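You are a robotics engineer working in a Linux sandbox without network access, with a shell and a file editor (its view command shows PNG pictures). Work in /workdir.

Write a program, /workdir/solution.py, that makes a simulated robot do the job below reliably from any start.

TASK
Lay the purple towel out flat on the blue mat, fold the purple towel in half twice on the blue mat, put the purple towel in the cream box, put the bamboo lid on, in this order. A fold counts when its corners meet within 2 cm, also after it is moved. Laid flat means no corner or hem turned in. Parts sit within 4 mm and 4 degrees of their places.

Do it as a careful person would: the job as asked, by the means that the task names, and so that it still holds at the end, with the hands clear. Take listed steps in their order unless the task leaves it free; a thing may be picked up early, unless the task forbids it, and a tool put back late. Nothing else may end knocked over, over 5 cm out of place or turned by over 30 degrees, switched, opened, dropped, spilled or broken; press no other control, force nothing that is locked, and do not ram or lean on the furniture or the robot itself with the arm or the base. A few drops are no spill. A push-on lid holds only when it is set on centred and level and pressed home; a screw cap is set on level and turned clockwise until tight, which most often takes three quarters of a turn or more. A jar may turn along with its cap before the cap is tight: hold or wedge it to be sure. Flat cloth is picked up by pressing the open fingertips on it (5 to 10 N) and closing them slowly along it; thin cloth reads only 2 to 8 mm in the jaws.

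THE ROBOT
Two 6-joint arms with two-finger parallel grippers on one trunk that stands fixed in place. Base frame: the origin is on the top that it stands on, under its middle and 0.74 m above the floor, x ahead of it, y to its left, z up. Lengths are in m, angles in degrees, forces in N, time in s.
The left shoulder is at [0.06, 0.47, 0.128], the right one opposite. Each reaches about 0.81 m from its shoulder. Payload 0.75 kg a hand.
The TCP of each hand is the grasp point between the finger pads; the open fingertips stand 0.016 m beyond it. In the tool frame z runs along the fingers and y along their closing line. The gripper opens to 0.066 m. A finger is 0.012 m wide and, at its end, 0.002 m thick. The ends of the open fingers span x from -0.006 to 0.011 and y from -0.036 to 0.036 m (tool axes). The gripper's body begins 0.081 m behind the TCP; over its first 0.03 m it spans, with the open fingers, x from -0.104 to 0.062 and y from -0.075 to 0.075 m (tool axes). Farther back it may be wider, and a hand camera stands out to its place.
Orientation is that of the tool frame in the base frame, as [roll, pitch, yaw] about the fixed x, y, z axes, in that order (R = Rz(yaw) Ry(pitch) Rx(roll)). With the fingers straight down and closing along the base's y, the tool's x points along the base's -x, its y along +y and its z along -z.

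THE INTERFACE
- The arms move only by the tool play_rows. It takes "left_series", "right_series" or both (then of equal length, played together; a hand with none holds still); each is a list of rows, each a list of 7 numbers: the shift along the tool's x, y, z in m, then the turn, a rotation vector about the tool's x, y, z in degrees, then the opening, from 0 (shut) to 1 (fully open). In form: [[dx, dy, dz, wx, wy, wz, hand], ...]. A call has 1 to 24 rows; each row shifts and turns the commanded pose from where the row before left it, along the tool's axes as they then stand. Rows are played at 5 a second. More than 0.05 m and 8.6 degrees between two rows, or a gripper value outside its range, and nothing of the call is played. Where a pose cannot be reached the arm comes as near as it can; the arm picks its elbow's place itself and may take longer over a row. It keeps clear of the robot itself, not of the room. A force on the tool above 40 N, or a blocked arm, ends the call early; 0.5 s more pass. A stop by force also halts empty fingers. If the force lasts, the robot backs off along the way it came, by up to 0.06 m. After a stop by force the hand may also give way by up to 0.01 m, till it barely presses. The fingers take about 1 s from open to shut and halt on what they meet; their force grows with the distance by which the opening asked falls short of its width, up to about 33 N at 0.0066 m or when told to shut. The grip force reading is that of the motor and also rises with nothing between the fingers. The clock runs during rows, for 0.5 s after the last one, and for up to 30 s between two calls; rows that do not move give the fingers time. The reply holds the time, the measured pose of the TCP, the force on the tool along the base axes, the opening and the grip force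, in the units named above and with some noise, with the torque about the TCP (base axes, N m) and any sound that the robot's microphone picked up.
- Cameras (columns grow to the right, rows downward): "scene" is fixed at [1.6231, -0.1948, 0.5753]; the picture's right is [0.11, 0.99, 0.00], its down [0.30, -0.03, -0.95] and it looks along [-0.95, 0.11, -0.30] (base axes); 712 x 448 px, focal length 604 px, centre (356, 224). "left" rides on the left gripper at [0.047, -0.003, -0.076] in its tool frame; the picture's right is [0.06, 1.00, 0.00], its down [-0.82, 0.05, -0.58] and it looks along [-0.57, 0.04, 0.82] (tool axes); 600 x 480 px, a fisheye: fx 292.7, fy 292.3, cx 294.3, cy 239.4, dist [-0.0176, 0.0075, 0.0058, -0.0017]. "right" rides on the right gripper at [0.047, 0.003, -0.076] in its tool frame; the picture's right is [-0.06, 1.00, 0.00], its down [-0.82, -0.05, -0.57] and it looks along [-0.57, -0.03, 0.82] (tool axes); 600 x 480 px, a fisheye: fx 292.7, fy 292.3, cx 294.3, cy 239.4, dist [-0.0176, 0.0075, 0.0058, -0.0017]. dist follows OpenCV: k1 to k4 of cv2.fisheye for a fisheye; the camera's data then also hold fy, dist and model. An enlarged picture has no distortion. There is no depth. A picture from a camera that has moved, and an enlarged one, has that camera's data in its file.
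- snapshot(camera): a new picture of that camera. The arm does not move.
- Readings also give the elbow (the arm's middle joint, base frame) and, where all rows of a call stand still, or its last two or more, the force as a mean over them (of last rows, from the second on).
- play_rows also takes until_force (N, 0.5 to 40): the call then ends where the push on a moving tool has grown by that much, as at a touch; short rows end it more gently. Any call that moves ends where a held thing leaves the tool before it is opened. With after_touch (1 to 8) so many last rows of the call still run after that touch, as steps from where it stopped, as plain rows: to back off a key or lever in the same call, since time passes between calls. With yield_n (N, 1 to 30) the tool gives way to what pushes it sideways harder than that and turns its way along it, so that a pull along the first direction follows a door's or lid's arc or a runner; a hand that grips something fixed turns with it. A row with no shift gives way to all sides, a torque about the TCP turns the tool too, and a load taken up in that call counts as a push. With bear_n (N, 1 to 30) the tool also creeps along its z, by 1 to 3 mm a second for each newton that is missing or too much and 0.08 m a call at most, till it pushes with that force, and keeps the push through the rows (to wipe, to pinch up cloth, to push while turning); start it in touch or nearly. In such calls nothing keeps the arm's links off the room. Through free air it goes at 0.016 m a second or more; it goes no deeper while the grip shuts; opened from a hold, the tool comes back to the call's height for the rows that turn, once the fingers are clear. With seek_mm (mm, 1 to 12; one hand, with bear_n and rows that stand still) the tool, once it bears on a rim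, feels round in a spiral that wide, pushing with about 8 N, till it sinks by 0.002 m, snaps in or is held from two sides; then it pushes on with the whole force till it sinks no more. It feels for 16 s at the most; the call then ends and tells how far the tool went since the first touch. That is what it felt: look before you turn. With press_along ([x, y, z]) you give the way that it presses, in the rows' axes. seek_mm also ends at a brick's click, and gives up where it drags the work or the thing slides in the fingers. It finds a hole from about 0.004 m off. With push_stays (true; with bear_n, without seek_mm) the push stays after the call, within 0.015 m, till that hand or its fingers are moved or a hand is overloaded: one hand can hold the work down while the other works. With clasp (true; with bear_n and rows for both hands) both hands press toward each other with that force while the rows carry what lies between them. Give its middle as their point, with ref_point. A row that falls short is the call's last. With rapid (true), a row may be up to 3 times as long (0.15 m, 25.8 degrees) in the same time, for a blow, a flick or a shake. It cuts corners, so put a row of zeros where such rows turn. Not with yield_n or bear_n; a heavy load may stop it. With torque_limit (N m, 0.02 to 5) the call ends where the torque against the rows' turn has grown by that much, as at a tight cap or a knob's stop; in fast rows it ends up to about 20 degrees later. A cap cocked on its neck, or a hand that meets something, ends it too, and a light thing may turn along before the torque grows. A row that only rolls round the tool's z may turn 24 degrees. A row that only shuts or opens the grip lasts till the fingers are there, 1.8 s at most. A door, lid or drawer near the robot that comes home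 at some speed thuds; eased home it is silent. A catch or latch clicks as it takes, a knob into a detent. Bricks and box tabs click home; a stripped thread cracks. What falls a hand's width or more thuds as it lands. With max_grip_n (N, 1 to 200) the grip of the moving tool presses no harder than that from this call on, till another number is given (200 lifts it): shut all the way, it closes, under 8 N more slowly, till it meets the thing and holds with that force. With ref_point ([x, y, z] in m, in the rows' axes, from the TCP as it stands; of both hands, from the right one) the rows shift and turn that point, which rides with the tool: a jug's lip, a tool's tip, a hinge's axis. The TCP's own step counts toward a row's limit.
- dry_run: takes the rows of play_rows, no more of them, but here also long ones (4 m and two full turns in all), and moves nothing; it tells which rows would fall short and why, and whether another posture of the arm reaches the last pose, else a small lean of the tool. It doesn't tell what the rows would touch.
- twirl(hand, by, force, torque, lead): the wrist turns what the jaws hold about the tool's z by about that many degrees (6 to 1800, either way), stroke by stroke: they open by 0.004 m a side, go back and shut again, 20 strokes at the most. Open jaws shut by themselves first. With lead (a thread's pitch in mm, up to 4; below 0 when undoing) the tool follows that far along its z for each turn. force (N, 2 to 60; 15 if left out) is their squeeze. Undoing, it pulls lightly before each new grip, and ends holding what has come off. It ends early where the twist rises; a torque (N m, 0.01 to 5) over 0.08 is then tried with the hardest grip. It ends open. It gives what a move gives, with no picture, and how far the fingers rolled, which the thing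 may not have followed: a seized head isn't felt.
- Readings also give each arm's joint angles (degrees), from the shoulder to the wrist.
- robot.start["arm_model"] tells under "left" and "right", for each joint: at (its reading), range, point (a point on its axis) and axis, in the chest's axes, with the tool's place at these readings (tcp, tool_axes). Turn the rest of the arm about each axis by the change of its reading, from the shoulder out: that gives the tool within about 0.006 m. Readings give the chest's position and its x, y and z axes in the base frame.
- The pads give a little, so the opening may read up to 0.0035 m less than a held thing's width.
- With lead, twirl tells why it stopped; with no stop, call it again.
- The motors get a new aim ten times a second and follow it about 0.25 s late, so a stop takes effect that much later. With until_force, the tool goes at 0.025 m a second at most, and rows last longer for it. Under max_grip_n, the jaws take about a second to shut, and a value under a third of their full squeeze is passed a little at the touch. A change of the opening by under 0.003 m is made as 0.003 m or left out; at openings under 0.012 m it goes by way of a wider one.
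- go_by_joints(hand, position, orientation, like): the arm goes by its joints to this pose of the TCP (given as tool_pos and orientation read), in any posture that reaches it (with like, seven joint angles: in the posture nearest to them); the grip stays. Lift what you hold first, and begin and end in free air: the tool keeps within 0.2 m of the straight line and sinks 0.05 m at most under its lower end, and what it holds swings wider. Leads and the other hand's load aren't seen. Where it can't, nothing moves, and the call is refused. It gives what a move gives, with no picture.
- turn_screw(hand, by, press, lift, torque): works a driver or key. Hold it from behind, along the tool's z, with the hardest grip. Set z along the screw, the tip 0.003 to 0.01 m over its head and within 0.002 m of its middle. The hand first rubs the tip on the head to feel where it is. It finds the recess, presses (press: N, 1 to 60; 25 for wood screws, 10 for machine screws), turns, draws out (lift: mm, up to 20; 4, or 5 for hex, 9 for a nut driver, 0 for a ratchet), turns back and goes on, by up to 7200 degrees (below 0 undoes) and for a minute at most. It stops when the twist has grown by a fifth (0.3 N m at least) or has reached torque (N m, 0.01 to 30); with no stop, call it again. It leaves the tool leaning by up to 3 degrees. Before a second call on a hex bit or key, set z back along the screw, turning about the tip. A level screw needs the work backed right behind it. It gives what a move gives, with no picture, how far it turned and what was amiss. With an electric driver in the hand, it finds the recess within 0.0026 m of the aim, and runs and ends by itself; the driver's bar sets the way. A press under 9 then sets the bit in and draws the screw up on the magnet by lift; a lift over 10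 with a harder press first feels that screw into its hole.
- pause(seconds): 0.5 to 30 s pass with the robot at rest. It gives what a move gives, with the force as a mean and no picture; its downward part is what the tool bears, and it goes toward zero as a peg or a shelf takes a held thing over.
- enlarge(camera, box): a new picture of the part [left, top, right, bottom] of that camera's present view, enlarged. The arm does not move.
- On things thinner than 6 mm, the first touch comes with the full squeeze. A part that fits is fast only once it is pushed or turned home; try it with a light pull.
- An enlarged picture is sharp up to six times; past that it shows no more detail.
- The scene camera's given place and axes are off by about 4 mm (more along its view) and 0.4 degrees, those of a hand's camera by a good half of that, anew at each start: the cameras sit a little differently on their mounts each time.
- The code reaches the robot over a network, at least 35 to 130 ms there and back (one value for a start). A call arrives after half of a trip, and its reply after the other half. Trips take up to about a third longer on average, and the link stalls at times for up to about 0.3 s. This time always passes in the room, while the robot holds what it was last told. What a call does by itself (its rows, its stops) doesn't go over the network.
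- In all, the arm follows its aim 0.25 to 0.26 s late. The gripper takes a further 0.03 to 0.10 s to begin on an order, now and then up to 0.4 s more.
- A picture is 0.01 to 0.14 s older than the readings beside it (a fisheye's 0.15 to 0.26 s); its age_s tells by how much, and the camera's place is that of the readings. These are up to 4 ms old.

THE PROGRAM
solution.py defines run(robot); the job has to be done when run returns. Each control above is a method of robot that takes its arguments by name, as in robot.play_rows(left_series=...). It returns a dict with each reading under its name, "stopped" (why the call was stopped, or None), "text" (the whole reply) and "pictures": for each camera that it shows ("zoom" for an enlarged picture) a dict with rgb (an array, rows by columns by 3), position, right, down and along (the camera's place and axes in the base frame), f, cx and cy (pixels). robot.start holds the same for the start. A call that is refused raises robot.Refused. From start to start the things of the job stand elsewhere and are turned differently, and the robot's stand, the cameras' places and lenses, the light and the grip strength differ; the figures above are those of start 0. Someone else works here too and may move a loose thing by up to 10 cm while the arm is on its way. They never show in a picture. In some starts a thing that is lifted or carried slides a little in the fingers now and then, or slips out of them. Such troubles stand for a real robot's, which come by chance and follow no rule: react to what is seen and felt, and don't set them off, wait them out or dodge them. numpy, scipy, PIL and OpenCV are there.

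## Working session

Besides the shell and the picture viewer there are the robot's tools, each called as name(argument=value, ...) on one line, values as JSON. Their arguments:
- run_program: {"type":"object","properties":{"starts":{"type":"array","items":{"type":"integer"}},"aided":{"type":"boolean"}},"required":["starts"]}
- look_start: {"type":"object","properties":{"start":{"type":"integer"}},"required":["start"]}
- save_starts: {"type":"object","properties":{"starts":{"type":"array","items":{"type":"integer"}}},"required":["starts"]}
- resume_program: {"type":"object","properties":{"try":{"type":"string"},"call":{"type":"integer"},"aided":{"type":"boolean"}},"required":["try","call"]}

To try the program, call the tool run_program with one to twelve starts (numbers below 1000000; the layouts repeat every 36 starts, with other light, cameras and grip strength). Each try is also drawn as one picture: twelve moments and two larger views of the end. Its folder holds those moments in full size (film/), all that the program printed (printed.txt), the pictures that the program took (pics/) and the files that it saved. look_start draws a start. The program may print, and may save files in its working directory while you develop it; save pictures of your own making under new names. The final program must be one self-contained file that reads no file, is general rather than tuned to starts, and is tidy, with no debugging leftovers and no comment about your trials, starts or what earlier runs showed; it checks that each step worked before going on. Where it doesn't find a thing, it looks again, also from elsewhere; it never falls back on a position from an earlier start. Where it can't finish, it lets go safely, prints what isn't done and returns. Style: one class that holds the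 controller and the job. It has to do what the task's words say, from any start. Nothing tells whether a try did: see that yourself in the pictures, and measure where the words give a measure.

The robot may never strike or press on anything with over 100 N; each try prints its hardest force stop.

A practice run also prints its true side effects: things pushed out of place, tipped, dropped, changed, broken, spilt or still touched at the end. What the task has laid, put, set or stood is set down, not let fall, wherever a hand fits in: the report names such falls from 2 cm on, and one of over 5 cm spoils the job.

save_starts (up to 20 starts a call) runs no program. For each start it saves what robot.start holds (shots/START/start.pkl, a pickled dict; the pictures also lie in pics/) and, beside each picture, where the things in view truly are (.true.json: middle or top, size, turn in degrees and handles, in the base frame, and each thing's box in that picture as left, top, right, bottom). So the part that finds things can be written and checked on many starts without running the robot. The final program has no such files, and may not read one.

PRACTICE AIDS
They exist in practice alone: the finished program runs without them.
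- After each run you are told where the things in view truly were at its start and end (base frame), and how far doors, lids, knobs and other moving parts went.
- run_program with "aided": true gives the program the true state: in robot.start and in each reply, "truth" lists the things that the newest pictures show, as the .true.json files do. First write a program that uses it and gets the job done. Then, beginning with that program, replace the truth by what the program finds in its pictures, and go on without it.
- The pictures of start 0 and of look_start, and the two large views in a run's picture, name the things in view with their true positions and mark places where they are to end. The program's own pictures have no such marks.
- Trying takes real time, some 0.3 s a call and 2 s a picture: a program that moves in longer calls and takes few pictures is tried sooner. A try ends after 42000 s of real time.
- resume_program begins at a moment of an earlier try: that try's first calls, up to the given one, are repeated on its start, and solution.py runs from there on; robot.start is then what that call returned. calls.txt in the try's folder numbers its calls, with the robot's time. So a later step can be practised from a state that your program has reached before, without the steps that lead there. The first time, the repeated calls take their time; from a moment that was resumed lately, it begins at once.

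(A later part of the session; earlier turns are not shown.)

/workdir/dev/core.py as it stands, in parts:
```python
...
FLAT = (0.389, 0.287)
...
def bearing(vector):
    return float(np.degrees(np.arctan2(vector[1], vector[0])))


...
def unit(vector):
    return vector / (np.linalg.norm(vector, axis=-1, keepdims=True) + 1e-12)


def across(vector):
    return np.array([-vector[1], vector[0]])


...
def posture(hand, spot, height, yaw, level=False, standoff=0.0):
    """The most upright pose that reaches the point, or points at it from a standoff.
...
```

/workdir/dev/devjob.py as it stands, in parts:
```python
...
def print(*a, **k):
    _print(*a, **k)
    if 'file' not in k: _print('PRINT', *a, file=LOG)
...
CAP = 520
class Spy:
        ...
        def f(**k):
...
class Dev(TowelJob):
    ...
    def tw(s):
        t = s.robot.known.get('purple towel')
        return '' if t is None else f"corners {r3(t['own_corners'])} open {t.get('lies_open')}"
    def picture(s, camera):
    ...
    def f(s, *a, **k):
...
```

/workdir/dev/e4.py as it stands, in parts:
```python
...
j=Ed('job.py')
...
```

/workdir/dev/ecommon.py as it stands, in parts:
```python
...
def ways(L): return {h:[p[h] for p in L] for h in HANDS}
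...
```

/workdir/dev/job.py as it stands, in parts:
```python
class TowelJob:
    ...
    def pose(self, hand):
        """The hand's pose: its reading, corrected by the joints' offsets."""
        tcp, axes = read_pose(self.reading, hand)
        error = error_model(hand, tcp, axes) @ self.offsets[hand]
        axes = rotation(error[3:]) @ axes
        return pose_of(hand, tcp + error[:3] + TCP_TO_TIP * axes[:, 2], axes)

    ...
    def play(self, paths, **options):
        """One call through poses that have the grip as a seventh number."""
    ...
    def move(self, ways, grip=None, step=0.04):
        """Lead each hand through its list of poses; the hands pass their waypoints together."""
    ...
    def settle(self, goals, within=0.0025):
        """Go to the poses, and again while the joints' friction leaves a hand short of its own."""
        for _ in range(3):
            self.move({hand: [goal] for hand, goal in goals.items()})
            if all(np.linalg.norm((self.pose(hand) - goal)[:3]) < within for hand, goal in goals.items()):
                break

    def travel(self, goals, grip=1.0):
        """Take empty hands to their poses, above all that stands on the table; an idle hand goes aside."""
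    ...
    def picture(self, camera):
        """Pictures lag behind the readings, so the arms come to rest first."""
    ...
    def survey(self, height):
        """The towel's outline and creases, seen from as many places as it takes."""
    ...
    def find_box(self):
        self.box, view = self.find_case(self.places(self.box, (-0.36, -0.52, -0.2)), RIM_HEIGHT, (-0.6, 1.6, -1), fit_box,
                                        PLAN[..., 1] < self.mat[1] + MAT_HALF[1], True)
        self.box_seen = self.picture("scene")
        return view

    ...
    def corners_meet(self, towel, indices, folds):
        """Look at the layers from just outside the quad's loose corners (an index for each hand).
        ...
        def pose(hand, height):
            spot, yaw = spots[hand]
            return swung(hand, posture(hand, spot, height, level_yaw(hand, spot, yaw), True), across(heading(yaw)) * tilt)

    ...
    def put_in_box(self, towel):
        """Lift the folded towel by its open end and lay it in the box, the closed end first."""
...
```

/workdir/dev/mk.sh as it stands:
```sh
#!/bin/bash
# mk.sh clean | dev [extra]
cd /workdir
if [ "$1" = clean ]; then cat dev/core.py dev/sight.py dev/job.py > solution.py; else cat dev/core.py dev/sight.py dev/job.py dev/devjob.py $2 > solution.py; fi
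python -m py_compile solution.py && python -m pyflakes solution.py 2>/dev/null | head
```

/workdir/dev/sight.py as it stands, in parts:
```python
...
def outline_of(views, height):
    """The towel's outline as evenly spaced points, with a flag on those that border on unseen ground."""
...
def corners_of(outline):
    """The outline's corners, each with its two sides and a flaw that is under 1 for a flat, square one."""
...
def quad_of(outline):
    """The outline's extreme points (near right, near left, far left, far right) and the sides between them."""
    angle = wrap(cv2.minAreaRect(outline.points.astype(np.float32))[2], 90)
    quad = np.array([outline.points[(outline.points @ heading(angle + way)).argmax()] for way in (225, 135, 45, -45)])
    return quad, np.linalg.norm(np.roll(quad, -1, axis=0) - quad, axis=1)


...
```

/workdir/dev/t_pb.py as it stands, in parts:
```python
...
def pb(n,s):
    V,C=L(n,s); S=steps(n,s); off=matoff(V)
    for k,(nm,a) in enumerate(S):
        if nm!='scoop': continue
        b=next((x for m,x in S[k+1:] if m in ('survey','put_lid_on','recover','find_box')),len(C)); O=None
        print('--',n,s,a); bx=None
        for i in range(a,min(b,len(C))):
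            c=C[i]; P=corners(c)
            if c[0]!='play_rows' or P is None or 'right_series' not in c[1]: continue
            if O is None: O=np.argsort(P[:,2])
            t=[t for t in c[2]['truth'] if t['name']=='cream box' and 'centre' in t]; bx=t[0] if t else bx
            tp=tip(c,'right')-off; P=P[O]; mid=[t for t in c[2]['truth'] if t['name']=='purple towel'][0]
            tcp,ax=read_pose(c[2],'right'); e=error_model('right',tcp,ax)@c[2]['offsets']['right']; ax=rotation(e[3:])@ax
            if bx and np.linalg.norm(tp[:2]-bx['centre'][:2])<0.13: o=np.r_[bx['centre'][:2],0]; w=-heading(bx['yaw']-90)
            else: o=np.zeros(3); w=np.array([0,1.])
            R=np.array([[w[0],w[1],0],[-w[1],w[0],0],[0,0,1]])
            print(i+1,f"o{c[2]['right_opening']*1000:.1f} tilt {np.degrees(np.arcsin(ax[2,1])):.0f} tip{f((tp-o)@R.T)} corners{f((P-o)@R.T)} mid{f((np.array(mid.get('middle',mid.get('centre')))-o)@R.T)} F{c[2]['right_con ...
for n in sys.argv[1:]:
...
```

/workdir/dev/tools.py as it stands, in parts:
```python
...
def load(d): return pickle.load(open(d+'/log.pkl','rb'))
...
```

View /workdir/view/b.png

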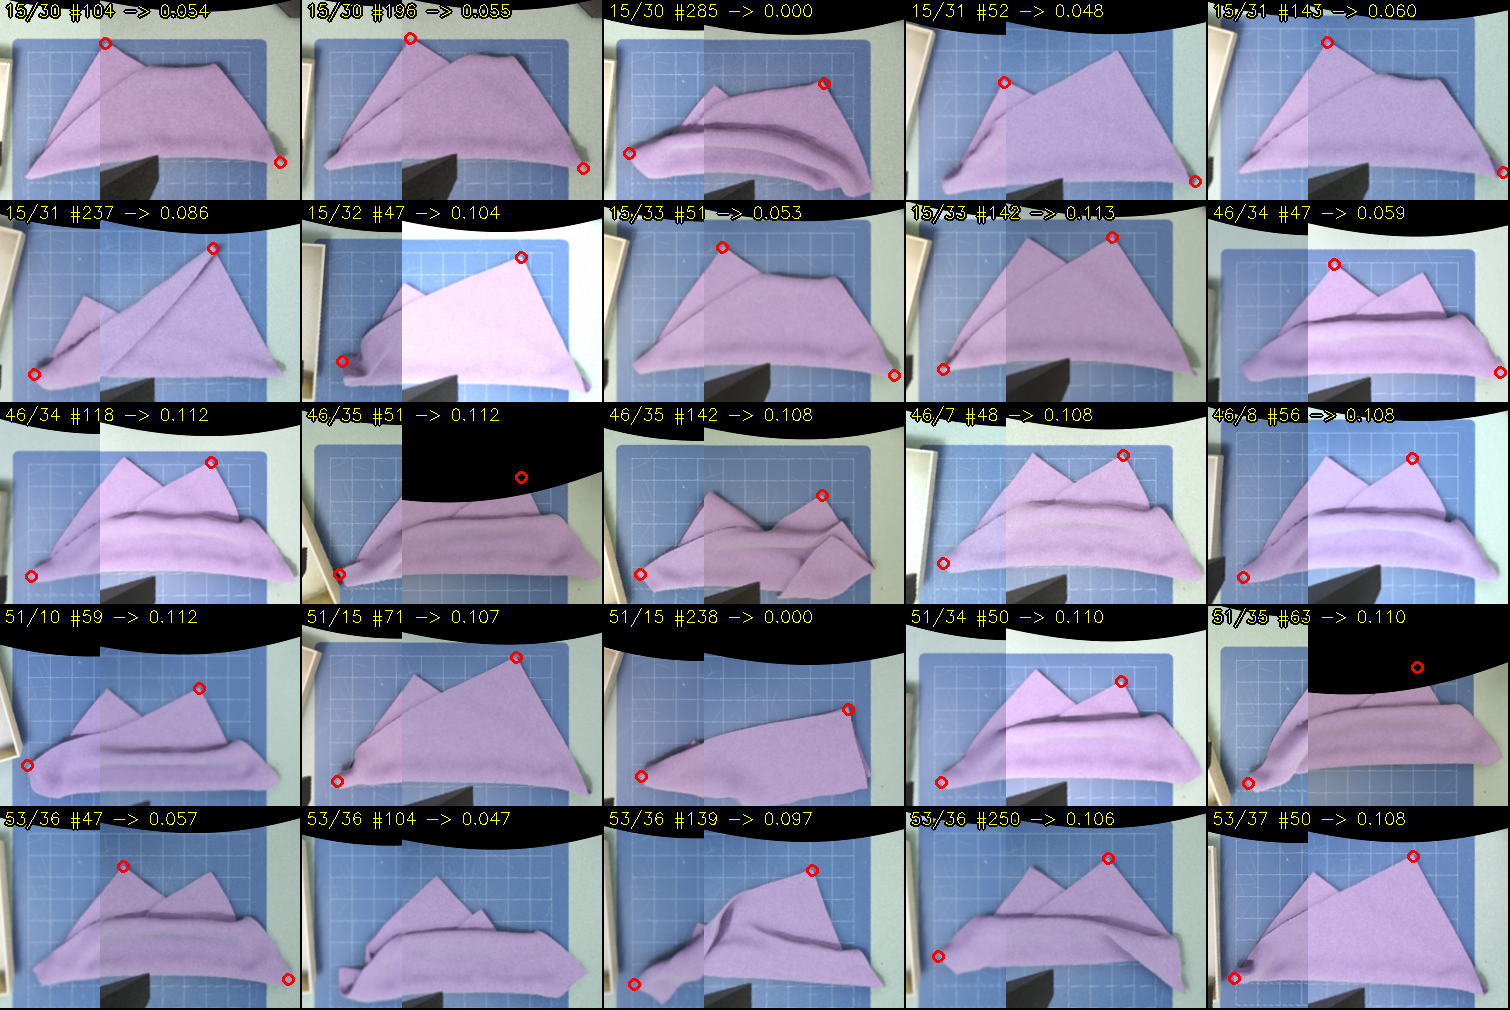

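View /workdir/view/a.png

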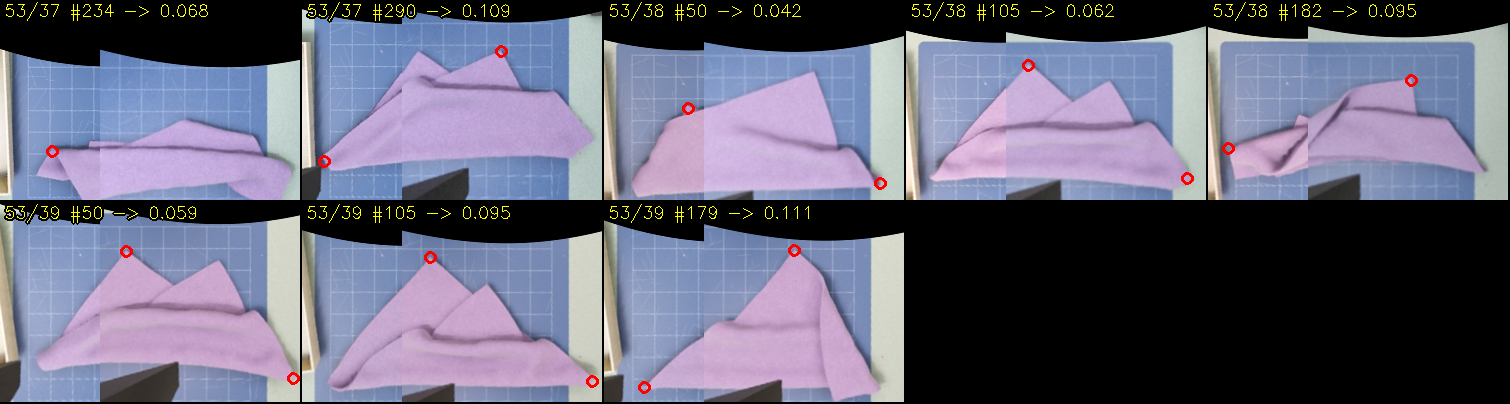

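```bash
cd /workdir/dev; cat > t_m3.py <<'E'
exec(open('/workdir/dev/tools.py').read())
D=pickle.load(open('/workdir/dev/m.pkl','rb'))
for r in D:
    towel=r['towel']; outline, creases = cKDTree(towel.points), cKDTree(towel.creases)
    print(f"{r['n']}/{r['s']} #{r['call']} -> {r['after'].area if r['after'] else 0:.3f} area {towel.area:.3f}")
    for right, left in combinations(sorted(corners_of(towel), key=lambda corner: corner.at[1]), 2):
        along, length = unit(right.at - left.at), np.linalg.norm(right.at - left.at)
        if not (0.3<length<0.44 and along[1]<-0.6): continue
        line = np.linspace(left.at, right.at, 40)
        by_outline, by_hem = outline.query(line)[0], creases.query(line)[0]
        covered = np.mean(np.minimum(by_outline, by_hem) > 0.028)
        flaws = [min(end.flaw, 2) if (end.sides @ way).max() > 0.93 else 2 for end, way in ((left, along), (right, -along))]
        hem=np.mean((by_hem < 0.02) & (by_outline > 0.02)); way = np.sign((line.mean(0) - towel.points.mean(0)) @ across(along))
        print(f"     slant {along[0]:+.2f} way {way:+.0f} len {length:.3f} covered {covered:.2f} flaws {flaws[0]:.1f} {flaws[1]:.1f} hem {hem:.2f} score {sum(flaws) + 4 * covered + 10 * abs(length - FLAT[0]) - 0.3 * way:.2f}", 'PICKED' if r['edge'] is not None and np.allclose(r['edge'],[left.at,right.at],atol=.004) else '')
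E
python t_m3.py
```

```text
15/30 #104 -> 0.054 area 0.061
     slant +0.50 way -1 len 0.395 covered 0.38 flaws 2.0 2.0 hem 0.23 score 5.86 
     slant -0.56 way -1 len 0.381 covered 0.45 flaws 2.0 0.4 hem 0.10 score 4.60 PICKED
15/30 #196 -> 0.055 area 0.064
     slant +0.50 way -1 len 0.394 covered 0.47 flaws 2.0 2.0 hem 0.05 score 6.25 
     slant -0.60 way -1 len 0.388 covered 0.42 flaws 2.0 0.4 hem 0.15 score 4.43 PICKED
15/30 #285 -> 0.000 area 0.053
     slant +0.34 way -1 len 0.372 covered 0.00 flaws 1.1 1.3 hem 0.20 score 2.88 PICKED
     slant -0.15 way +1 len 0.438 covered 0.00 flaws 1.5 2.0 hem 0.17 score 3.70 
     slant -0.32 way +1 len 0.359 covered 0.00 flaws 1.5 2.0 hem 0.70 score 3.51 
     slant -0.54 way -1 len 0.340 covered 0.00 flaws 2.0 1.2 hem 0.65 score 3.96 
15/31 #52 -> 0.048 area 0.065
     slant +0.62 way -1 len 0.399 covered 0.25 flaws 0.4 2.0 hem 0.07 score 3.82 
     slant -0.46 way -1 len 0.388 covered 0.53 flaws 2.0 0.4 hem 0.07 score 4.80 PICKED
15/31 #143 -> 0.060 area 0.062
     slant +0.41 way -1 len 0.395 covered 0.55 flaws 2.0 2.0 hem 0.00 score 6.56 
     slant -0.60 way -1 len 0.394 covered 0.35 flaws 2.0 0.7 hem 0.07 score 4.41 PICKED
15/31 #237 -> 0.086 area 0.059
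     slant +0.58 way -1 len 0.394 covered 0.00 flaws 0.5 1.5 hem 0.23 score 2.34 PICKED
     slant -0.37 way -1 len 0.383 covered 0.30 flaws 2.0 0.3 hem 0.23 score 3.84 
15/32 #47 -> 0.104 area 0.053
     slant +0.50 way -1 len 0.374 covered 0.00 flaws 0.4 1.4 hem 0.00 score 2.29 PICKED
     slant +0.44 way -1 len 0.308 covered 0.00 flaws 0.4 2.0 hem 0.00 score 3.49 
     slant -0.25 way +1 len 0.411 covered 0.05 flaws 2.0 1.8 hem 0.00 score 3.96 
     slant -0.33 way +1 len 0.390 covered 0.20 flaws 2.0 2.0 hem 0.00 score 4.51 
     slant -0.27 way +1 len 0.378 covered 0.17 flaws 2.0 2.0 hem 0.00 score 4.51 
     slant -0.50 way -1 len 0.382 covered 0.53 flaws 2.0 1.6 hem 0.10 score 6.03 
     slant -0.34 way +1 len 0.308 covered 0.25 flaws 2.0 1.9 hem 0.00 score 5.38 
15/33 #51 -> 0.053 area 0.061
     slant -0.60 way -1 len 0.386 covered 0.35 flaws 2.0 0.5 hem 0.15 score 4.27 PICKED
15/33 #142 -> 0.113 area 0.066
     slant +0.62 way -1 len 0.386 covered 0.00 flaws 0.6 2.0 hem 0.57 score 2.95 PICKED
     slant -0.63 way -1 len 0.385 covered 0.47 flaws 2.0 0.5 hem 0.07 score 4.77 
46/34 #47 -> 0.059 area 0.056
     slant +0.47 way -1 len 0.367 covered 0.00 flaws 0.4 2.0 hem 0.40 score 2.94 
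     slant +0.22 way +1 len 0.409 covered 0.00 flaws 2.0 2.0 hem 0.75 score 3.90 
     slant -0.54 way -1 len 0.356 covered 0.00 flaws 2.0 0.3 hem 0.42 score 2.89 PICKED
46/34 #118 -> 0.112 area 0.060
     slant +0.54 way -1 len 0.383 covered 0.00 flaws 0.6 2.0 hem 0.53 score 2.94 PICKED
     slant +0.23 way +1 len 0.414 covered 0.00 flaws 2.0 2.0 hem 0.53 score 3.95 
     slant -0.58 way -1 len 0.379 covered 0.05 flaws 2.0 0.6 hem 0.40 score 3.20 
46/35 #51 -> 0.112 area 0.056
     slant +0.47 way -1 len 0.372 covered 0.00 flaws 0.5 2.0 hem 0.53 score 2.92 PICKED
     slant +0.26 way +1 len 0.405 covered 0.00 flaws 2.0 2.0 hem 0.75 score 3.86 
     slant -0.56 way -1 len 0.363 covered 0.00 flaws 2.0 0.4 hem 0.53 score 2.98 
46/35 #142 -> 0.108 area 0.048
     slant +0.40 way -1 len 0.356 covered 0.00 flaws 0.5 1.7 hem 0.30 score 2.86 PICKED
     slant +0.02 way +1 len 0.423 covered 0.28 flaws 2.0 2.0 hem 0.28 score 5.14 
     slant +0.49 way -1 len 0.349 covered 0.20 flaws 0.5 2.0 hem 0.15 score 3.98 
     slant +0.09 way +1 len 0.402 covered 0.12 flaws 2.0 2.0 hem 0.12 score 4.33 
     slant -0.42 way -1 len 0.328 covered 0.00 flaws 2.0 0.6 hem 0.40 score 3.56 
46/7 #48 -> 0.108 area 0.060
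     slant +0.52 way -1 len 0.377 covered 0.00 flaws 0.6 2.0 hem 0.40 score 2.98 PICKED
     slant +0.22 way +1 len 0.409 covered 0.07 flaws 2.0 2.0 hem 0.55 score 4.20 
     slant -0.59 way -1 len 0.377 covered 0.15 flaws 2.0 0.4 hem 0.35 score 3.38 
46/8 #56 -> 0.108 area 0.057
     slant +0.58 way -1 len 0.373 covered 0.00 flaws 0.4 2.0 hem 0.53 score 2.90 PICKED
     slant +0.24 way +1 len 0.405 covered 0.07 flaws 2.0 2.0 hem 0.23 score 4.16 
     slant -0.58 way -1 len 0.377 covered 0.07 flaws 2.0 0.5 hem 0.40 score 3.21 
51/10 #59 -> 0.112 area 0.054
     slant +0.41 way -1 len 0.339 covered 0.00 flaws 0.5 1.1 hem 0.28 score 2.41 PICKED
     slant +0.11 way -1 len 0.388 covered 0.03 flaws 2.0 2.0 hem 0.65 score 4.41 
     slant +0.54 way -1 len 0.346 covered 0.00 flaws 0.5 2.0 hem 0.50 score 3.22 
     slant +0.24 way +1 len 0.378 covered 0.00 flaws 2.0 1.4 hem 0.65 score 3.19 
     slant +0.06 way +1 len 0.433 covered 0.00 flaws 1.8 1.4 hem 0.00 score 3.28 
     slant -0.46 way -1 len 0.347 covered 0.10 flaws 1.8 0.4 hem 0.23 score 3.31 
51/15 #71 -> 0.107 area 0.063
     slant +0.57 way -1 len 0.392 covered 0.20 flaws 0.2 2.0 hem 0.00 score 3.37 PICKED
     slant -0.56 way -1 len 0.382 covered 0.45 flaws 2.0 0.3 hem 0.12 score 4.43 
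51/15 #238 -> 0.000 area 0.045
     slant +0.31 way -1 len 0.391 covered 0.00 flaws 0.3 2.0 hem 0.00 score 2.67 PICKED
     slant -0.04 way +1 len 0.410 covered 0.45 flaws 1.0 2.0 hem 0.05 score 4.71 
51/34 #50 -> 0.110 area 0.056
     slant +0.49 way -1 len 0.372 covered 0.00 flaws 0.6 2.0 hem 0.53 score 3.08 PICKED
     slant +0.29 way +1 len 0.410 covered 0.00 flaws 2.0 2.0 hem 0.60 score 3.91 
     slant -0.53 way -1 len 0.355 covered 0.00 flaws 2.0 0.5 hem 0.42 score 3.14 
51/35 #63 -> 0.110 area 0.053
     slant +0.56 way -1 len 0.370 covered 0.00 flaws 0.5 2.0 hem 0.50 score 3.00 PICKED
     slant +0.34 way +1 len 0.406 covered 0.00 flaws 2.0 2.0 hem 0.50 score 3.87 
     slant -0.51 way -1 len 0.354 covered 0.00 flaws 2.0 0.5 hem 0.45 score 3.12 
53/36 #47 -> 0.057 area 0.057
     slant +0.49 way -1 len 0.364 covered 0.00 flaws 0.8 2.0 hem 0.38 score 3.30 
     slant +0.23 way +1 len 0.403 covered 0.23 flaws 2.0 2.0 hem 0.35 score 4.74 
     slant -0.56 way -1 len 0.360 covered 0.05 flaws 2.0 0.3 hem 0.42 score 3.11 PICKED
53/36 #104 -> 0.047 area 0.053
     slant -0.54 way -1 len 0.319 covered 0.00 flaws 0.3 0.5 hem 0.00 score 1.83 
53/36 #139 -> 0.097 area 0.047
     slant +0.54 way -1 len 0.379 covered 0.03 flaws 0.5 0.9 hem 0.12 score 1.91 PICKED
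     slant +0.14 way +1 len 0.411 covered 0.12 flaws 2.0 2.0 hem 0.15 score 4.42 
     slant +0.67 way -1 len 0.359 covered 0.12 flaws 2.0 0.4 hem 0.35 score 3.53 
     slant +0.25 way +1 len 0.368 covered 0.20 flaws 2.0 2.0 hem 0.05 score 4.71 
     slant +0.08 way +1 len 0.394 covered 0.42 flaws 2.0 2.0 hem 0.00 score 5.45 
     slant -0.32 way -1 len 0.348 covered 0.12 flaws 2.0 2.0 hem 0.25 score 5.21 
53/36 #250 -> 0.106 area 0.053
     slant +0.50 way -1 len 0.354 covered 0.00 flaws 0.6 0.9 hem 0.25 score 2.16 PICKED
     slant -0.63 way -1 len 0.353 covered 0.00 flaws 2.0 0.7 hem 0.38 score 3.39 
53/37 #50 -> 0.108 area 0.064
     slant +0.56 way -1 len 0.389 covered 0.15 flaws 0.3 2.0 hem 0.12 score 3.24 PICKED
     slant -0.57 way -1 len 0.380 covered 0.45 flaws 2.0 0.4 hem 0.15 score 4.62 
53/37 #234 -> 0.068 area 0.040
     slant -0.14 way +1 len 0.431 covered 0.07 flaws 0.6 1.3 hem 0.00 score 2.24 
     slant -0.24 way +1 len 0.416 covered 0.17 flaws 0.6 1.7 hem 0.00 score 2.89 PICKED
     slant -0.06 way -1 len 0.437 covered 0.00 flaws 1.2 1.7 hem 0.62 score 3.59 
     slant -0.03 way +1 len 0.343 covered 0.40 flaws 0.6 1.2 hem 0.00 score 3.51 
     slant +0.17 way +1 len 0.381 covered 0.00 flaws 2.0 1.2 hem 0.15 score 2.97 
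53/37 #290 -> 0.109 area 0.059
     slant +0.53 way -1 len 0.375 covered 0.00 flaws 0.5 2.0 hem 0.35 score 2.95 PICKED
     slant -0.44 way -1 len 0.353 covered 0.15 flaws 2.0 0.4 hem 0.25 score 3.70 
53/38 #50 -> 0.042 area 0.059
     slant +0.56 way -1 len 0.387 covered 0.40 flaws 0.3 2.0 hem 0.10 score 4.19 
     slant +0.04 way +1 len 0.440 covered 0.00 flaws 2.0 1.5 hem 0.00 score 3.69 
     slant -0.36 way -1 len 0.371 covered 0.12 flaws 2.0 2.0 hem 0.45 score 4.98 PICKED
53/38 #105 -> 0.062 area 0.057
     slant +0.48 way -1 len 0.364 covered 0.00 flaws 0.7 2.0 hem 0.60 score 3.20 
     slant +0.24 way +1 len 0.407 covered 0.00 flaws 2.0 2.0 hem 0.62 score 3.88 
     slant -0.58 way -1 len 0.351 covered 0.00 flaws 1.9 0.2 hem 0.45 score 2.86 PICKED
53/38 #182 -> 0.095 area 0.040
     slant +0.35 way -1 len 0.351 covered 0.00 flaws 0.4 0.9 hem 0.00 score 1.98 PICKED
     slant +0.50 way -1 len 0.362 covered 0.00 flaws 2.0 0.7 hem 0.57 score 3.24 
     slant -0.29 way -1 len 0.344 covered 0.23 flaws 2.0 2.0 hem 0.07 score 5.65 
53/39 #50 -> 0.059 area 0.058
     slant +0.50 way -1 len 0.375 covered 0.00 flaws 0.5 2.0 hem 0.50 score 2.95 
     slant +0.23 way +1 len 0.408 covered 0.00 flaws 2.0 2.0 hem 0.50 score 3.89 
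     slant -0.61 way -1 len 0.377 covered 0.00 flaws 2.0 0.4 hem 0.47 score 2.77 PICKED
53/39 #105 -> 0.095 area 0.059
     slant +0.53 way -1 len 0.334 covered 0.00 flaws 2.0 2.0 hem 0.75 score 4.85 
     slant -0.61 way -1 len 0.366 covered 0.00 flaws 2.0 0.6 hem 0.00 score 3.10 PICKED
53/39 #179 -> 0.111 area 0.053
     slant +0.68 way -1 len 0.366 covered 0.00 flaws 0.5 2.0 hem 0.00 score 3.02 PICKED
     slant -0.06 way +1 len 0.355 covered 0.00 flaws 2.0 2.0 hem 0.00 score 4.04 
     slant -0.02 way +1 len 0.425 covered 0.00 flaws 1.1 2.0 hem 0.00 score 3.21 
```

```bash
cd /workdir/dev; python t_fold.py 51 fold_along; python t_fold.py 53 fold_along; python t_gap.py 51 53; grep -E "GAP|MEET" ../runs/053_start3*/log.txt | cut -c1-250
```

```text
-- 51 10 fold_along 107
108 l[271, 291, 63] o45.9 r[280, -354, 230] o45.9 [[226 -97 17] [221 295 16] [217 308 3] [221 -91 3]]
111 l[274, 295, 25] o45.9 [[226 -97 17] [221 295 16] [217 308 3] [221 -91 3]]
112 l[276, 295, 8] o45.9 [[226 -97 17] [221 295 15] [217 307 3] [221 -91 3]]
113 l[277, 291, 5] o6.6 [[222 -80 17] [234 304 31] [231 302 8] [217 -74 3]]
114 l[268, 300, 41] o6.0 [[226 -69 18] [222 291 73] [220 303 47] [221 -64 3]]
115 l[275, 321, 44] o5.7 [[222 -45 18] [227 310 73] [227 324 48] [217 -40 3]]
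116 l[280, 129, 121] o5.7 [[222 -43 18] [231 116 146] [234 135 124] [217 -38 3]]
119 l[271, -2, 54] o5.7 [[222 -43 17] [221 -19 78] [223 2 59] [217 -38 3]]
120 l[273, -12, 30] o5.7 [[220 -43 11] [223 -31 54] [224 -8 39] [217 -38 3]]
121 l[270, -10, 26] o5.7 [[220 -43 12] [222 -30 51] [223 -7 37] [217 -38 3]]
122 l[268, -27, 18] o40.5 [[217 -45 11] [217 -51 34] [217 -43 40] [215 -39 3]]
123 l[271, -38, 69] o40.5 [[216 -44 8] [214 -57 14] [213 -52 24] [214 -39 3]]
-- 51 15 fold_along 161
162 l[280, 297, 63] o46.1 r[290, -350, 231] o46.7 [[235 -90 18] [228 306 16] [230 314 4] [232 -84 4]]
165 l[282, 299, 24] o46.1 [[235 -90 18] [228 306 16] [230 314 4] [232 -84 4]]
166 l[280, 303, 7] o46.1 [[235 -90 18] [228 306 16] [230 314 4] [232 -84 4]]
167 l[282, 299, 5] o5.0 [[231 -73 18] [249 295 40] [250 310 21] [228 -67 4]]
168 l[276, 307, 41] o4.2 [[230 -61 18] [238 297 71] [238 318 51] [228 -55 4]]
169 l[282, 323, 42] o4.2 [[226 -44 18] [244 310 71] [245 331 52] [223 -38 4]]
170 l[288, 120, 124] o4.2 [[226 -44 18] [252 98 146] [252 129 137] [223 -38 4]]
173 l[275, -3, 54] o4.2 [[226 -44 18] [236 -21 76] [241 6 69] [223 -38 4]]
174 l[280, -12, 31] o4.2 [[225 -44 18] [241 -30 54] [246 -3 47] [223 -38 4]]
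175 l[277, -8, 23] o4.2 [[223 -42 17] [239 -28 47] [243 0 39] [222 -36 4]]
176 l[276, -5, 23] o4.2 [[222 -40 17] [239 -26 47] [242 3 39] [221 -34 4]]
177 l[273, -23, 19] o40.3 [[217 -40 11] [226 -45 20] [241 -24 32] [218 -34 4]]
178 l[275, -35, 69] o40.3 [[217 -40 10] [225 -45 16] [235 -28 25] [218 -34 4]]
-- 51 34 fold_along 120
121 l[298, 256, 62] o45.9 r[269, -370, 232] o45.9 [[229 -131 20] [245 266 17] [245 271 3] [227 -126 9]]
124 l[297, 255, 23] o45.9 [[229 -131 20] [245 266 17] [245 271 3] [227 -126 9]]
125 l[298, 256, 8] o45.9 [[229 -131 20] [245 266 17] [245 271 3] [227 -126 9]]
126 l[298, 252, 4] o5.9 [[226 -115 20] [264 268 39] [261 271 16] [224 -110 9]]
127 l[293, 264, 38] o5.6 [[227 -101 20] [257 270 77] [253 279 53] [225 -96 9]]
128 l[300, 264, 46] o5.6 [[225 -97 20] [262 267 83] [261 279 60] [224 -92 9]]
129 l[291, 57, 121] o5.6 [[225 -97 20] [250 46 153] [258 78 131] [224 -92 9]]
132 l[277, -62, 52] o5.6 [[225 -97 20] [235 -72 82] [242 -42 65] [224 -92 9]]
133 l[278, -70, 32] o5.6 [[224 -97 19] [237 -80 62] [242 -50 45] [224 -92 9]]
134 l[276, -66, 23] o5.6 [[223 -95 19] [237 -80 55] [240 -48 38] [223 -91 10]]
135 l[276, -65, 25] o5.6 [[222 -94 19] [236 -78 57] [239 -47 40] [223 -90 10]]
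136 l[273, -83, 19] o39.7 [[218 -95 13] [221 -106 29] [225 -89 38] [219 -91 6]]
137 l[273, -97, 78] o39.4 [[216 -95 9] [217 -109 15] [218 -96 25] [219 -90 3]]
-- 51 35 fold_along 135
136 l[287, 339, 62] o46.0 r[280, -360, 232] o46.0 [[226 -44 17] [235 351 15] [234 362 3] [224 -35 5]]
139 l[288, 350, 26] o46.0 [[226 -44 17] [235 351 15] [234 362 3] [224 -35 5]]
140 l[288, 349, 21] o46.0 [[226 -44 17] [235 351 15] [234 362 3] [224 -35 5]]
141 l[287, 349, 9] o46.0 [[226 -44 17] [235 351 15] [234 362 3] [224 -35 5]]
142 l[286, 343, 4] o7.0 [[225 -33 17] [238 354 26] [242 363 20] [222 -26 6]]
143 l[282, 353, 42] o4.7 [[226 -19 18] [233 350 64] [234 355 60] [222 -13 6]]
144 l[290, 139, 128] o4.7 [[226 -19 17] [244 123 147] [242 137 143] [222 -12 6]]
147 l[278, 22, 52] o4.7 [[226 -19 17] [232 8 71] [231 16 70] [222 -12 6]]
148 l[280, 13, 30] o4.7 [[225 -19 16] [233 -2 49] [234 6 50] [222 -12 6]]
149 l[278, 14, 25] o4.7 [[225 -17 16] [232 -2 43] [233 6 46] [222 -11 6]]
150 l[273, -5, 17] o39.8 [[220 -20 11] [226 -22 16] [220 -10 20] [219 -14 5]]
151 l[273, -17, 65] o39.8 [[219 -20 11] [224 -22 16] [218 -9 20] [218 -13 4]]
-- 53 37 fold_along 121
122 l[260, 328, 62] o45.9 r[285, -351, 232] o46.6 [[207 -60 18] [208 337 16] [208 348 3] [207 -51 3]]
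125 l[260, 332, 23] o45.9 [[207 -60 18] [208 337 16] [208 348 3] [207 -51 3]]
126 l[258, 332, 8] o45.9 [[207 -60 18] [208 337 16] [208 348 3] [207 -51 3]]
127 l[261, 330, 4] o7.6 [[203 -41 18] [215 335 36] [223 356 12] [203 -34 3]]
128 l[254, 336, 42] o6.5 [[203 -31 18] [207 335 75] [212 358 48] [204 -24 3]]
129 l[264, 366, 44] o6.5 [[196 3 18] [216 364 74] [224 389 50] [196 11 3]]
130 l[263, 173, 120] o6.5 [[196 4 18] [215 165 150] [226 198 131] [196 12 3]]
133 l[250, 46, 53] o6.5 [[196 4 18] [202 38 83] [212 71 63] [196 12 3]]
134 l[250, 36, 30] o6.5 [[195 4 17] [202 26 60] [211 60 40] [196 12 3]]
135 l[249, 38, 25] o6.5 [[194 4 15] [202 26 55] [209 61 35] [196 12 3]]
136 l[245, 22, 18] o40.4 [[193 3 12] [197 0 27] [198 9 38] [195 11 3]]
137 l[247, 11, 62] o40.4 [[193 3 9] [195 -2 14] [195 4 27] [195 11 3]]
-- 53 38 fold_along 253
254 l[287, 336, 61] o46.6 r[280, -349, 233] o46.0 [[232 343 11] [220 -51 16] [218 -43 3] [233 355 3]]
257 l[287, 340, 24] o46.6 [[232 343 11] [220 -51 16] [218 -43 3] [233 355 3]]
258 l[286, 340, 7] o46.6 [[232 343 12] [220 -51 16] [218 -43 3] [233 355 3]]
259 l[288, 337, 5] o6.7 [[244 354 23] [217 -35 16] [216 -27 3] [253 364 6]]
260 l[280, 345, 40] o4.8 [[230 352 58] [219 -23 15] [216 -17 3] [243 369 40]]
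261 l[289, 361, 43] o4.8 [[239 369 60] [215 -4 15] [213 3 3] [252 386 44]]
262 l[287, 162, 122] o4.8 [[236 158 137] [215 -3 15] [212 3 3] [252 188 126]]
265 l[273, 39, 53] o4.8 [[222 37 67] [214 -3 15] [212 3 3] [241 65 60]]
266 l[275, 28, 31] o4.8 [[224 22 45] [214 -3 14] [212 3 3] [252 54 45]]
267 l[271, 32, 25] o4.8 [[224 16 37] [212 -1 11] [211 6 3] [251 56 41]]
268 l[265, 14, 19] o39.9 [[216 6 18] [207 1 12] [206 7 3] [239 27 44]]
269 l[268, 5, 62] o39.9 [[214 7 17] [206 2 11] [205 8 3] [222 19 32]]
-- 53 39 fold_along 250
251 l[259, 233, 64] o45.9 r[285, -357, 232] o45.9 [[226 -150 3] [206 245 3] [207 234 19] [226 -158 19]]
254 l[259, 236, 23] o45.9 [[226 -150 3] [206 245 3] [207 234 19] [226 -158 19]]
255 l[261, 236, 9] o45.9 [[226 -150 3] [206 245 3] [207 234 19] [226 -158 19]]
256 l[263, 233, 5] o6.8 [[223 -136 3] [225 256 9] [216 243 29] [223 -144 19]]
257 l[254, 243, 39] o5.0 [[223 -121 3] [214 262 45] [206 239 63] [223 -129 19]]
258 l[261, 262, 44] o5.0 [[218 -100 3] [220 281 50] [212 257 66] [218 -108 19]]
259 l[273, 70, 121] o5.0 [[217 -98 3] [232 89 130] [223 54 137] [217 -106 19]]
262 l[271, -64, 55] o5.0 [[217 -98 3] [239 -41 68] [220 -78 72] [217 -106 19]]
263 l[267, -73, 31] o5.0 [[217 -98 3] [234 -52 46] [216 -89 46] [216 -106 17]]
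264 l[266, -70, 25] o5.0 [[217 -97 3] [236 -50 42] [217 -90 40] [215 -105 17]]
265 l[266, -68, 22] o5.0 [[216 -96 3] [239 -47 41] [218 -90 40] [215 -103 18]]
266 l[266, -85, 16] o40.6 [[215 -95 3] [225 -92 35] [213 -103 17] [211 -103 11]]
267 l[270, -97, 75] o40.3 [[214 -94 3] [221 -93 30] [212 -103 16] [210 -102 10]]
051_start10 1 1 gap [4 15] 16 hidden -6 | true top-others [[4 13]] top gap 14 outer-bottom 0 spread 14
051_start10 1 0 gap [5 -6] 8 hidden -19 | true top-others [[5 -6]] top gap 8 outer-bottom 0 spread 8
051_start10 2 0 gap [-2 4] 5 hidden 19 | true top-others [[-1 5] [-3 -8] [-1 -13]] top gap 13 outer-bottom 18 spread 18
051_start10 2 3 gap [-7 10] 12 hidden 13 | true top-others [[-6 7] [-8 2] [-4 -4]] top gap 9 outer-bottom 11 spread 11
051_start15 1 1 gap [-5 9] 11 hidden 0 | true top-others [[-2 8]] top gap 8 outer-bottom 2 spread 8
051_start15 1 0 gap [-3 -5] 6 hidden -12 | true top-others [[3 -6]] top gap 7 outer-bottom 0 spread 7
051_start34 1 1 gap [-2 8] 8 hidden -4 | true top-others [[0 5]] top gap 5 outer-bottom 0 spread 5
051_start34 1 0 gap [-3 -6] 7 hidden -8 | true top-others [[2 -5]] top gap 5 outer-bottom 0 spread 5
051_start34 2 0 gap [-3 12] 12 hidden 16 | true top-others [[1 13] [2 -1] [-1 -6]] top gap 13 outer-bottom 19 spread 19
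051_start34 2 3 gap [-1 17] 17 hidden -7 | true top-others [[-3 14] [-10 14] [-14 7]] top gap 17 outer-bottom 7 spread 17
051_start35 1 1 gap [0 13] 13 hidden 2 | true top-others [[1 11]] top gap 11 outer-bottom 0 spread 11
051_start35 1 0 gap [1 -6] 6 hidden -12 | true top-others [[2 -9]] top gap 9 outer-bottom 0 spread 9
051_start35 2 0 gap [-9 12] 15 hidden 5 | true top-others [[-6 13] [-1 11] [0 4]] top gap 14 outer-bottom 9 spread 14
051_start35 2 3 gap [-14 20] 25 hidden -19 | true top-others [[-16 15] [-16 17] [-7 6]] top gap 23 outer-bottom 12 spread 23
053_start37 1 1 gap [-2 12] 13 hidden 0 | true top-others [[0 11]] top gap 11 outer-bottom 0 spread 11
053_start37 1 0 gap [-4 -3] 5 hidden -6 | true top-others [[0 -9]] top gap 9 outer-bottom 0 spread 9
053_start37 2 0 gap [-2 6] 7 hidden 11 | true top-others [[0 6] [2 1] [0 -7]] top gap 7 outer-bottom 13 spread 13
053_start37 2 3 gap [-2 21] 21 hidden -29 | true top-others [[-2 5] [-1 4] [-6 18]] top gap 18 outer-bottom 0 spread 18
053_start38 1 1 gap [-2 13] 13 hidden -2 | true top-others [[-1 12]] top gap 12 outer-bottom 1 spread 12
053_start38 1 0 gap [2 -4] 5 hidden -13 | true top-others [[2 -8]] top gap 8 outer-bottom 0 spread 8
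053_start38 2 0 gap [7 17] 19 hidden -6 | true top-others [[8 13] [16 18] [17 12]] top gap 23 outer-bottom 6 spread 23
053_start39 1 1 gap [-6 13] 14 hidden -3 | true top-others [[0 11]] top gap 11 outer-bottom 0 spread 11
053_start39 1 0 gap [-8 -1] 8 hidden -12 | true top-others [[-1 -8]] top gap 8 outer-bottom 1 spread 8
053_start39 2 0 gap [5 9] 10 hidden 1 | true top-others [[9 10] [11 9] [7 1]] top gap 14 outer-bottom 9 spread 14
053_start39 2 3 gap [-3 29] 29 hidden 2 | true top-others [[4 8] [0 24] [-3 16]] top gap 24 outer-bottom 8 spread 24
../runs/053_start37/log.txt:  GAP [-2.2, 12.4] 12.6
../runs/053_start37/log.txt:  GAP [-4.0, -2.6] 4.7
../runs/053_start37/log.txt:  MEET True 1 sides [0.396, 0.141, 0.39, 0.138] [0.0, 0.0] corners [[0.207, -0.06, 0.018], [0.208, 0.337, 0.016], [0.208, 0.348, 0.003], [0.207, -0.051, 0.003]] open 0.52
../runs/053_start37/log.txt:  GAP [-2.4, 6.2] 6.7
../runs/053_start37/log.txt:  MEET True 2 sides [0.192, 0.141, 0.184, 0.144] [0.0, 0.0] corners [[0.193, 0.003, 0.009], [0.195, -0.002, 0.014], [0.195, 0.004, 0.027], [0.195, 0.011, 0.003]] open 0.26
../runs/053_start37/log.txt:  GAP [-1.8, 21.2] 21.3
../runs/053_start37/log.txt:  MEET False 2 sides [0.147, 0.178, 0.141, 0.18] [0.0, np.float64(0.006)] corners [[0.43, -0.242, 0.013], [0.431, -0.241, 0.019], [0.426, -0.243, 0.029], [0.443, -0.236, 0.008]] open 0.25
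../runs/053_start38/log.txt:  GAP [-1.7, 12.8] 12.9
../runs/053_start38/log.txt:  GAP [1.8, -4.4] 4.7
../runs/053_start38/log.txt:  MEET True 1 sides [0.395, 0.14, 0.391, 0.136] [0.0, 0.0] corners [[0.232, 0.343, 0.011], [0.22, -0.051, 0.016], [0.218, -0.043, 0.003], [0.233, 0.355, 0.003]] open 0.51
../runs/053_start38/log.txt:  GAP [6.7, 17.4] 18.6
../runs/053_start38/log.txt:  MEET False 2 sides [0.189, 0.139, 0.174, 0.148] [0.0, np.float64(0.006)] corners [[0.214, 0.007, 0.017], [0.206, 0.002, 0.011], [0.205, 0.008, 0.003], [0.222, 0.019, 0.032]] open 0.27
../runs/053_start39/log.txt:  GAP [-6.2, 13.0] 14.4
../runs/053_start39/log.txt:  GAP [-8.2, -1.3] 8.3
../runs/053_start39/log.txt:  MEET True 1 sides [0.395, 0.14, 0.394, 0.136] [0.0, 0.0] corners [[0.226, -0.15, 0.003], [0.206, 0.245, 0.003], [0.207, 0.234, 0.019], [0.226, -0.158, 0.019]] open 0.52
../runs/053_start39/log.txt:  GAP [4.6, 9.4] 10.5
../runs/053_start39/log.txt:  MEET True 2 sides [0.189, 0.143, 0.182, 0.138] [0.0, 0.0] corners [[0.214, -0.094, 0.003], [0.221, -0.093, 0.03], [0.212, -0.103, 0.016], [0.21, -0.102, 0.01]] open 0.26
../runs/053_start39/log.txt:  GAP [-2.9, 28.8] 28.9
../runs/053_start39/log.txt:  MEET False 2 sides [0.144, 0.186, 0.135, 0.199] [0.0, np.float64(0.006)] corners [[0.43, -0.326, 0.008], [0.415, -0.332, 0.029], [0.424, -0.334, 0.019], [0.438, -0.327, 0.017]] open 0.27
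```

```bash
cd /workdir/dev; cp job.py job_v7.py; cp sight.py sight_v7.py; cp core.py core_v7.py; ls ../runs/053_start38/states | tail -30 | tr '\n' ' '; sed -n 276,283p ../runs/053_start38/calls.txt | cut -c1-150
cat > x_nudge.py <<'E'

def experiment(j):
    st, a = pickle.load(open('/workdir/runs/053_start38/states/280_shake_out.pkl', 'rb')); vars(j).update(st); j.mat_doubt = np.zeros((6, 6))
    j.box_seen = j.picture('scene'); towel = a[0]
    ORD = []; f = lambda a: str((np.asarray(a) * 1000).round().astype(int).tolist()).replace(', ', ' ')
    def true():
        c = np.array(j.robot.known['purple towel']['own_corners'])
        if not ORD: ORD.extend(np.argsort(c[:, 2]))
        return c[ORD]
    def report(tag):
        c = true()
        print(tag, 'tip', f(j.pose('right')[:3]), 'F', j.reading['right_contact_force'], 'bottom', f(c[0]), 'rel', f(c[1:] - c[0]), 'mid', f(j.robot.known['purple towel']['centre']), 'spread', round(1000 * np.linalg.norm(c[:, None, :2] - c[:, :2], axis=-1).max()))
    def drag(spot, way, top, yaw, force, tag):
        j.travel({'right': posture('right', spot, top + 0.025, yaw)}, 0)
        j.settle({'right': posture('right', spot, top + 0.004, yaw)}); report(tag + ' over')
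        j.play({'right': [[*j.pose('right'), 0]] * 4}, bear_n=force); report(tag + ' pressed')
        here = j.pose('right')
        j.play({'right': [[*(here + [*share * way, 0, 0, 0, 0]), 0] for share in (0.2, 0.4, 0.6, 0.8, 1, 1)]}, bear_n=force); report(tag + ' drawn')
        j.move({'right': [j.pose('right') + [0, 0, 0.03, 0, 0, 0]]}); report(tag + ' up')
    exec(open('/workdir/dev/x_body.py').read(), globals() | locals())
E
cat > x_body.py <<'E'
quad = quad_of(towel)[0]; ways = unit(np.array([quad[3] - quad[0], quad[1] - quad[0]])); yaw = bearing(ways[0])
j.corners_meet(towel, {'right': 0}, 2); report('start')
drag(quad[0] + [0.035, 0.04] @ ways, [-0.007, -0.014] @ ways, 0.022, yaw, 1, 'corner')
j.corners_meet(towel, {'right': 0}, 2)
drag(quad[0] + [0.1, 0.04] @ ways, [0, -0.012] @ ways, 0.022, yaw, 1, 'far')
drag(quad[0] + [0.04, 0.04] @ ways, [0, 0.012] @ ways, 0.022, yaw, 1, 'back')
towel = j.survey(0.022); j.corners_meet(towel, {'right': 0}, 2); report('before box')
try: j.put_in_box(towel)
except Setback as e: print(e)
report('in box')
towel = outline_of([j.find_box()], 0.026); quad = quad_of(towel)[0]; ways = unit(np.array([quad[2] - quad[3], quad[0] - quad[3]])); yaw = bearing(ways[0])
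print('ways', ways, 'box', j.box)
drag(quad[3] + [0.035, 0.045] @ ways, [0, -0.014] @ ways, 0.026, j.box[3], 1, 'box corner')
towel = outline_of([j.find_box()], 0.026); report('end'); print('box', j.box, [(t['centre'], t['yaw']) for n, t in j.robot.known.items() if n == 'cream box'])
j.corners_meet(towel, {'right': 3}, 2)
E
bash mk.sh dev dev/x_nudge.py
```

```text
16_spread.pkl 170_lay_by_diagonal.pkl 177_survey.pkl 182_lay_out.pkl 182_spread.pkl 198_survey.pkl 203_lay_out.pkl 203_spread.pkl 219_survey.pkl 224_fold_across.pkl 244_survey.pkl 253_fold_along.pkl 271_survey.pkl 27_take_tail.pkl 280_shake_out.pkl 280_spread.pkl 288_survey.pkl 294_hang_by_tip.pkl 294_spread.pkl 305_take_tail.pkl 38_lay_by_diagonal.pkl 45_survey.pkl 50_lay_out.pkl 50_spread.pkl 5_find_box.pkl 66_survey.pkl 71_hang_by_tip.pkl 71_spread.pkl 82_take_tail.pkl 93_lay_by_diagonal.pkl 276 446.8 s snapshot
277 447.1 s snapshot
278 450.1 s play_rows
279 451.3 s pause
280 451.3 s snapshot
281 453.3 s play_rows
282 459.9 s play_rows
283 465.4 s play_rows
```

```bash
cd /workdir/dev; grep -E "^STEP (shake_out|put_in_box|fold_along)" ../runs/051_start15/log.txt ../runs/053_start37/log.txt ../runs/051_start35/log.txt | head; ls ../runs/051_start15/states | grep -E "^18"; sed -i 's#053_start38/states/280_shake_out#051_start15/states/186_shake_out#' x_nudge.py; python - <<'E'
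import re
s=open('/workdir/dev/x_nudge.py').read()
s=s.replace("def experiment(j):\n","def experiment(j):\n    global CAP\n    CAP = 2000\n")
open('/workdir/dev/x_nudge.py','w').write(s)
E
bash mk.sh dev dev/x_nudge.py; grep -n "def state" -A1 devjob.py; python - <<'E'
import pickle,sys
sys.path.insert(0,'/workdir')
st,a=pickle.load(open('/workdir/runs/051_start15/states/186_shake_out.pkl','rb')); print(st.keys(), len(a))
E
```

```text
../runs/051_start15/log.txt:STEP fold_along at #161 t225.1 v51
../runs/051_start15/log.txt:STEP shake_out at #186 t254.8 v57
../runs/053_start37/log.txt:STEP fold_along at #121 t179.9 v38
../runs/053_start37/log.txt:STEP put_in_box at #148 t225.9 v45
../runs/053_start37/log.txt:STEP shake_out at #185 t288.2 v56
../runs/051_start35/log.txt:STEP fold_along at #135 t190.8 v41
../runs/051_start35/log.txt:STEP put_in_box at #162 t224.7 v48
180_survey.pkl
186_shake_out.pkl
186_spread.pkl
57:    def state(s): return {k: v for k, v in vars(s).items() if k not in ('robot', 'views', 'reading', 'notes', 'box_seen')}
58-    def progress(s, towel, *a):
dict_keys(['offsets', 'doubt', 'mat_doubt', 'mounts', 'cast', 'grip', 'holding', 'mat', 'box', 'lid', 'load_at', 'knob_offset', 'just_moved', 'tried_tips', 'area_before', 'layered', 'overreach', 'undone', '_step']) 1
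```

resume_program(try="051_start15", call=186, aided=true)

```text
start 15: the program ran to its end; ended at 367 s after 80 calls; force stops 0; side effects: none; picture: runs/054_start15/film.png
truly, at the start (base frame, m): purple towel middle [0.318, 0.472, 0.026], its own corners [[0.321, 0.391, 0.003], [0.42, 0.501, 0.01], [0.205, 0.516, 0.003], [0.35, 0.383, 0.045]], 23% lying open; blue mat top [0.385, 0.105, 0.0], turned 90.0 degrees; cream box middle [0.316, -0.211, 0.028], turned 66.0 degrees; bamboo lid middle [0.333, -0.477, 0.017], turned 93.0 degrees
truly, at the end (base frame, m): purple towel middle [0.309, -0.255, 0.018], its own corners [[0.373, -0.35, 0.014], [0.381, -0.345, 0.018], [0.365, -0.34, 0.03], [0.388, -0.349, 0.009]], 26% lying open; blue mat top [0.385, 0.105, 0.0], turned 90.0 degrees; cream box top [0.309, -0.244, 0.005], turned 71.0 degrees; cream box middle [0.309, -0.244, 0.028], turned 71.0 degrees; bamboo lid middle [0.333, -0.48, 0.017], turned 92.0 degrees
12] [17 6 21]] mid [293 56 11] spread 22
corner drawn tip [246 -15 13] F [5.0, 10.5, 4.1] bottom [214 -47 5] rel [[-1 -6 6] [7 -11 13] [17 9 22]] mid [287 44 11] spread 23
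corner up tip [243 -22 29] F [0.4, -0.4, -4.0] bottom [212 -52 4] rel [[0 -6 6] [7 -11 12] [15 5 20]] mid [285 41 11] spread 19
far over tip [318 0 25] F [0.7, 1.7, 3.1] bottom [212 -52 4] rel [[0 -6 6] [7 -11 12] [15 5 20]] mid [285 41 11] spread 19
far pressed tip [318 0 21] F [0.2, 2.1, 3.6] bottom [212 -52 4] rel [[0 -6 6] [7 -11 12] [15 5 20]] mid [285 41 11] spread 19
far drawn tip [315 -10 12] F [7.3, 13.0, 3.8] bottom [208 -54 4] rel [[-1 -6 6] [6 -12 12] [14 4 20]] mid [284 34 11] spread 18
far up tip [316 -17 26] F [-0.9, -1.1, -3.9] bottom [205 -56 4] rel [[-1 -5 6] [6 -11 12] [14 4 20]] mid [284 31 11] spread 17
back over tip [256 -3 23] F [-4.6, -10.1, -0.1] bottom [205 -56 4] rel [[-1 -5 6] [6 -11 12] [14 4 20]] mid [284 31 11] spread 17
back pressed tip [256 -2 22] F [-3.9, -9.3, 0.3] bottom [205 -56 4] rel [[-1 -5 6] [6 -11 12] [14 4 20]] mid [284 31 11] spread 17
back drawn tip [257 10 17] F [-5.4, -12.4, 0.2] bottom [204 -49 4] rel [[-1 -5 6] [6 -11 12] [13 9 22]] mid [284 36 11] spread 21
back up tip [256 9 32] F [0.1, -2.7, -3.8] bottom [204 -49 4] rel [[-2 -6 6] [6 -11 12] [12 7 22]] mid [284 35 11] spread 19
before box tip [235 -79 129] F [-0.3, 0.7, 3.0] bottom [204 -49 4] rel [[-2 -6 6] [6 -11 12] [12 7 22]] mid [284 35 11] spread 19
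the folds came apart in the box
in box tip [398 -315 122] F [-0.2, 0.5, 2.3] bottom [386 -344 8] rel [[-15 -3 5] [-7 2 10] [-22 13 32]] mid [307 -253 18] spread 26
ways [[ 0.3139  0.9494]
 [-0.9726  0.2325]] box [  0.3019  -0.2528   0.0528 -19.0261   0.2852   0.0991]
box corner over tip [340 -300 30] F [0.9, 1.9, 2.9] bottom [386 -345 9] rel [[-15 -2 5] [-7 2 10] [-23 11 22]] mid [307 -253 18] spread 25
box corner pressed tip [340 -300 29] F [1.1, 2.1, 3.5] bottom [386 -346 9] rel [[-15 -1 5] [-7 3 10] [-23 12 22]] mid [307 -253 18] spread 26
box corner drawn tip [349 -305 23] F [-7.8, -3.5, 0.8] bottom [387 -348 9] rel [[-14 -1 5] [-6 3 10] [-21 10 20]] mid [309 -255 17] spread 23
box corner up tip [348 -306 45] F [-0.9, 0.0, -3.8] bottom [388 -349 9] rel [[-15 -1 5] [-7 4 9] [-23 9 21]] mid [309 -255 18] spread 25
end tip [287 -249 316] F [-5.5, -5.3, -6.7] bottom [388 -349 9] rel [[-15 -1 5] [-7 4 9] [-23 9 21]] mid [309 -255 18] spread 25
box [  0.3018  -0.2528   0.0522 -19.0007   0.7113  -0.1867] [([0.309, -0.244, 0.028], 71.0)]
```

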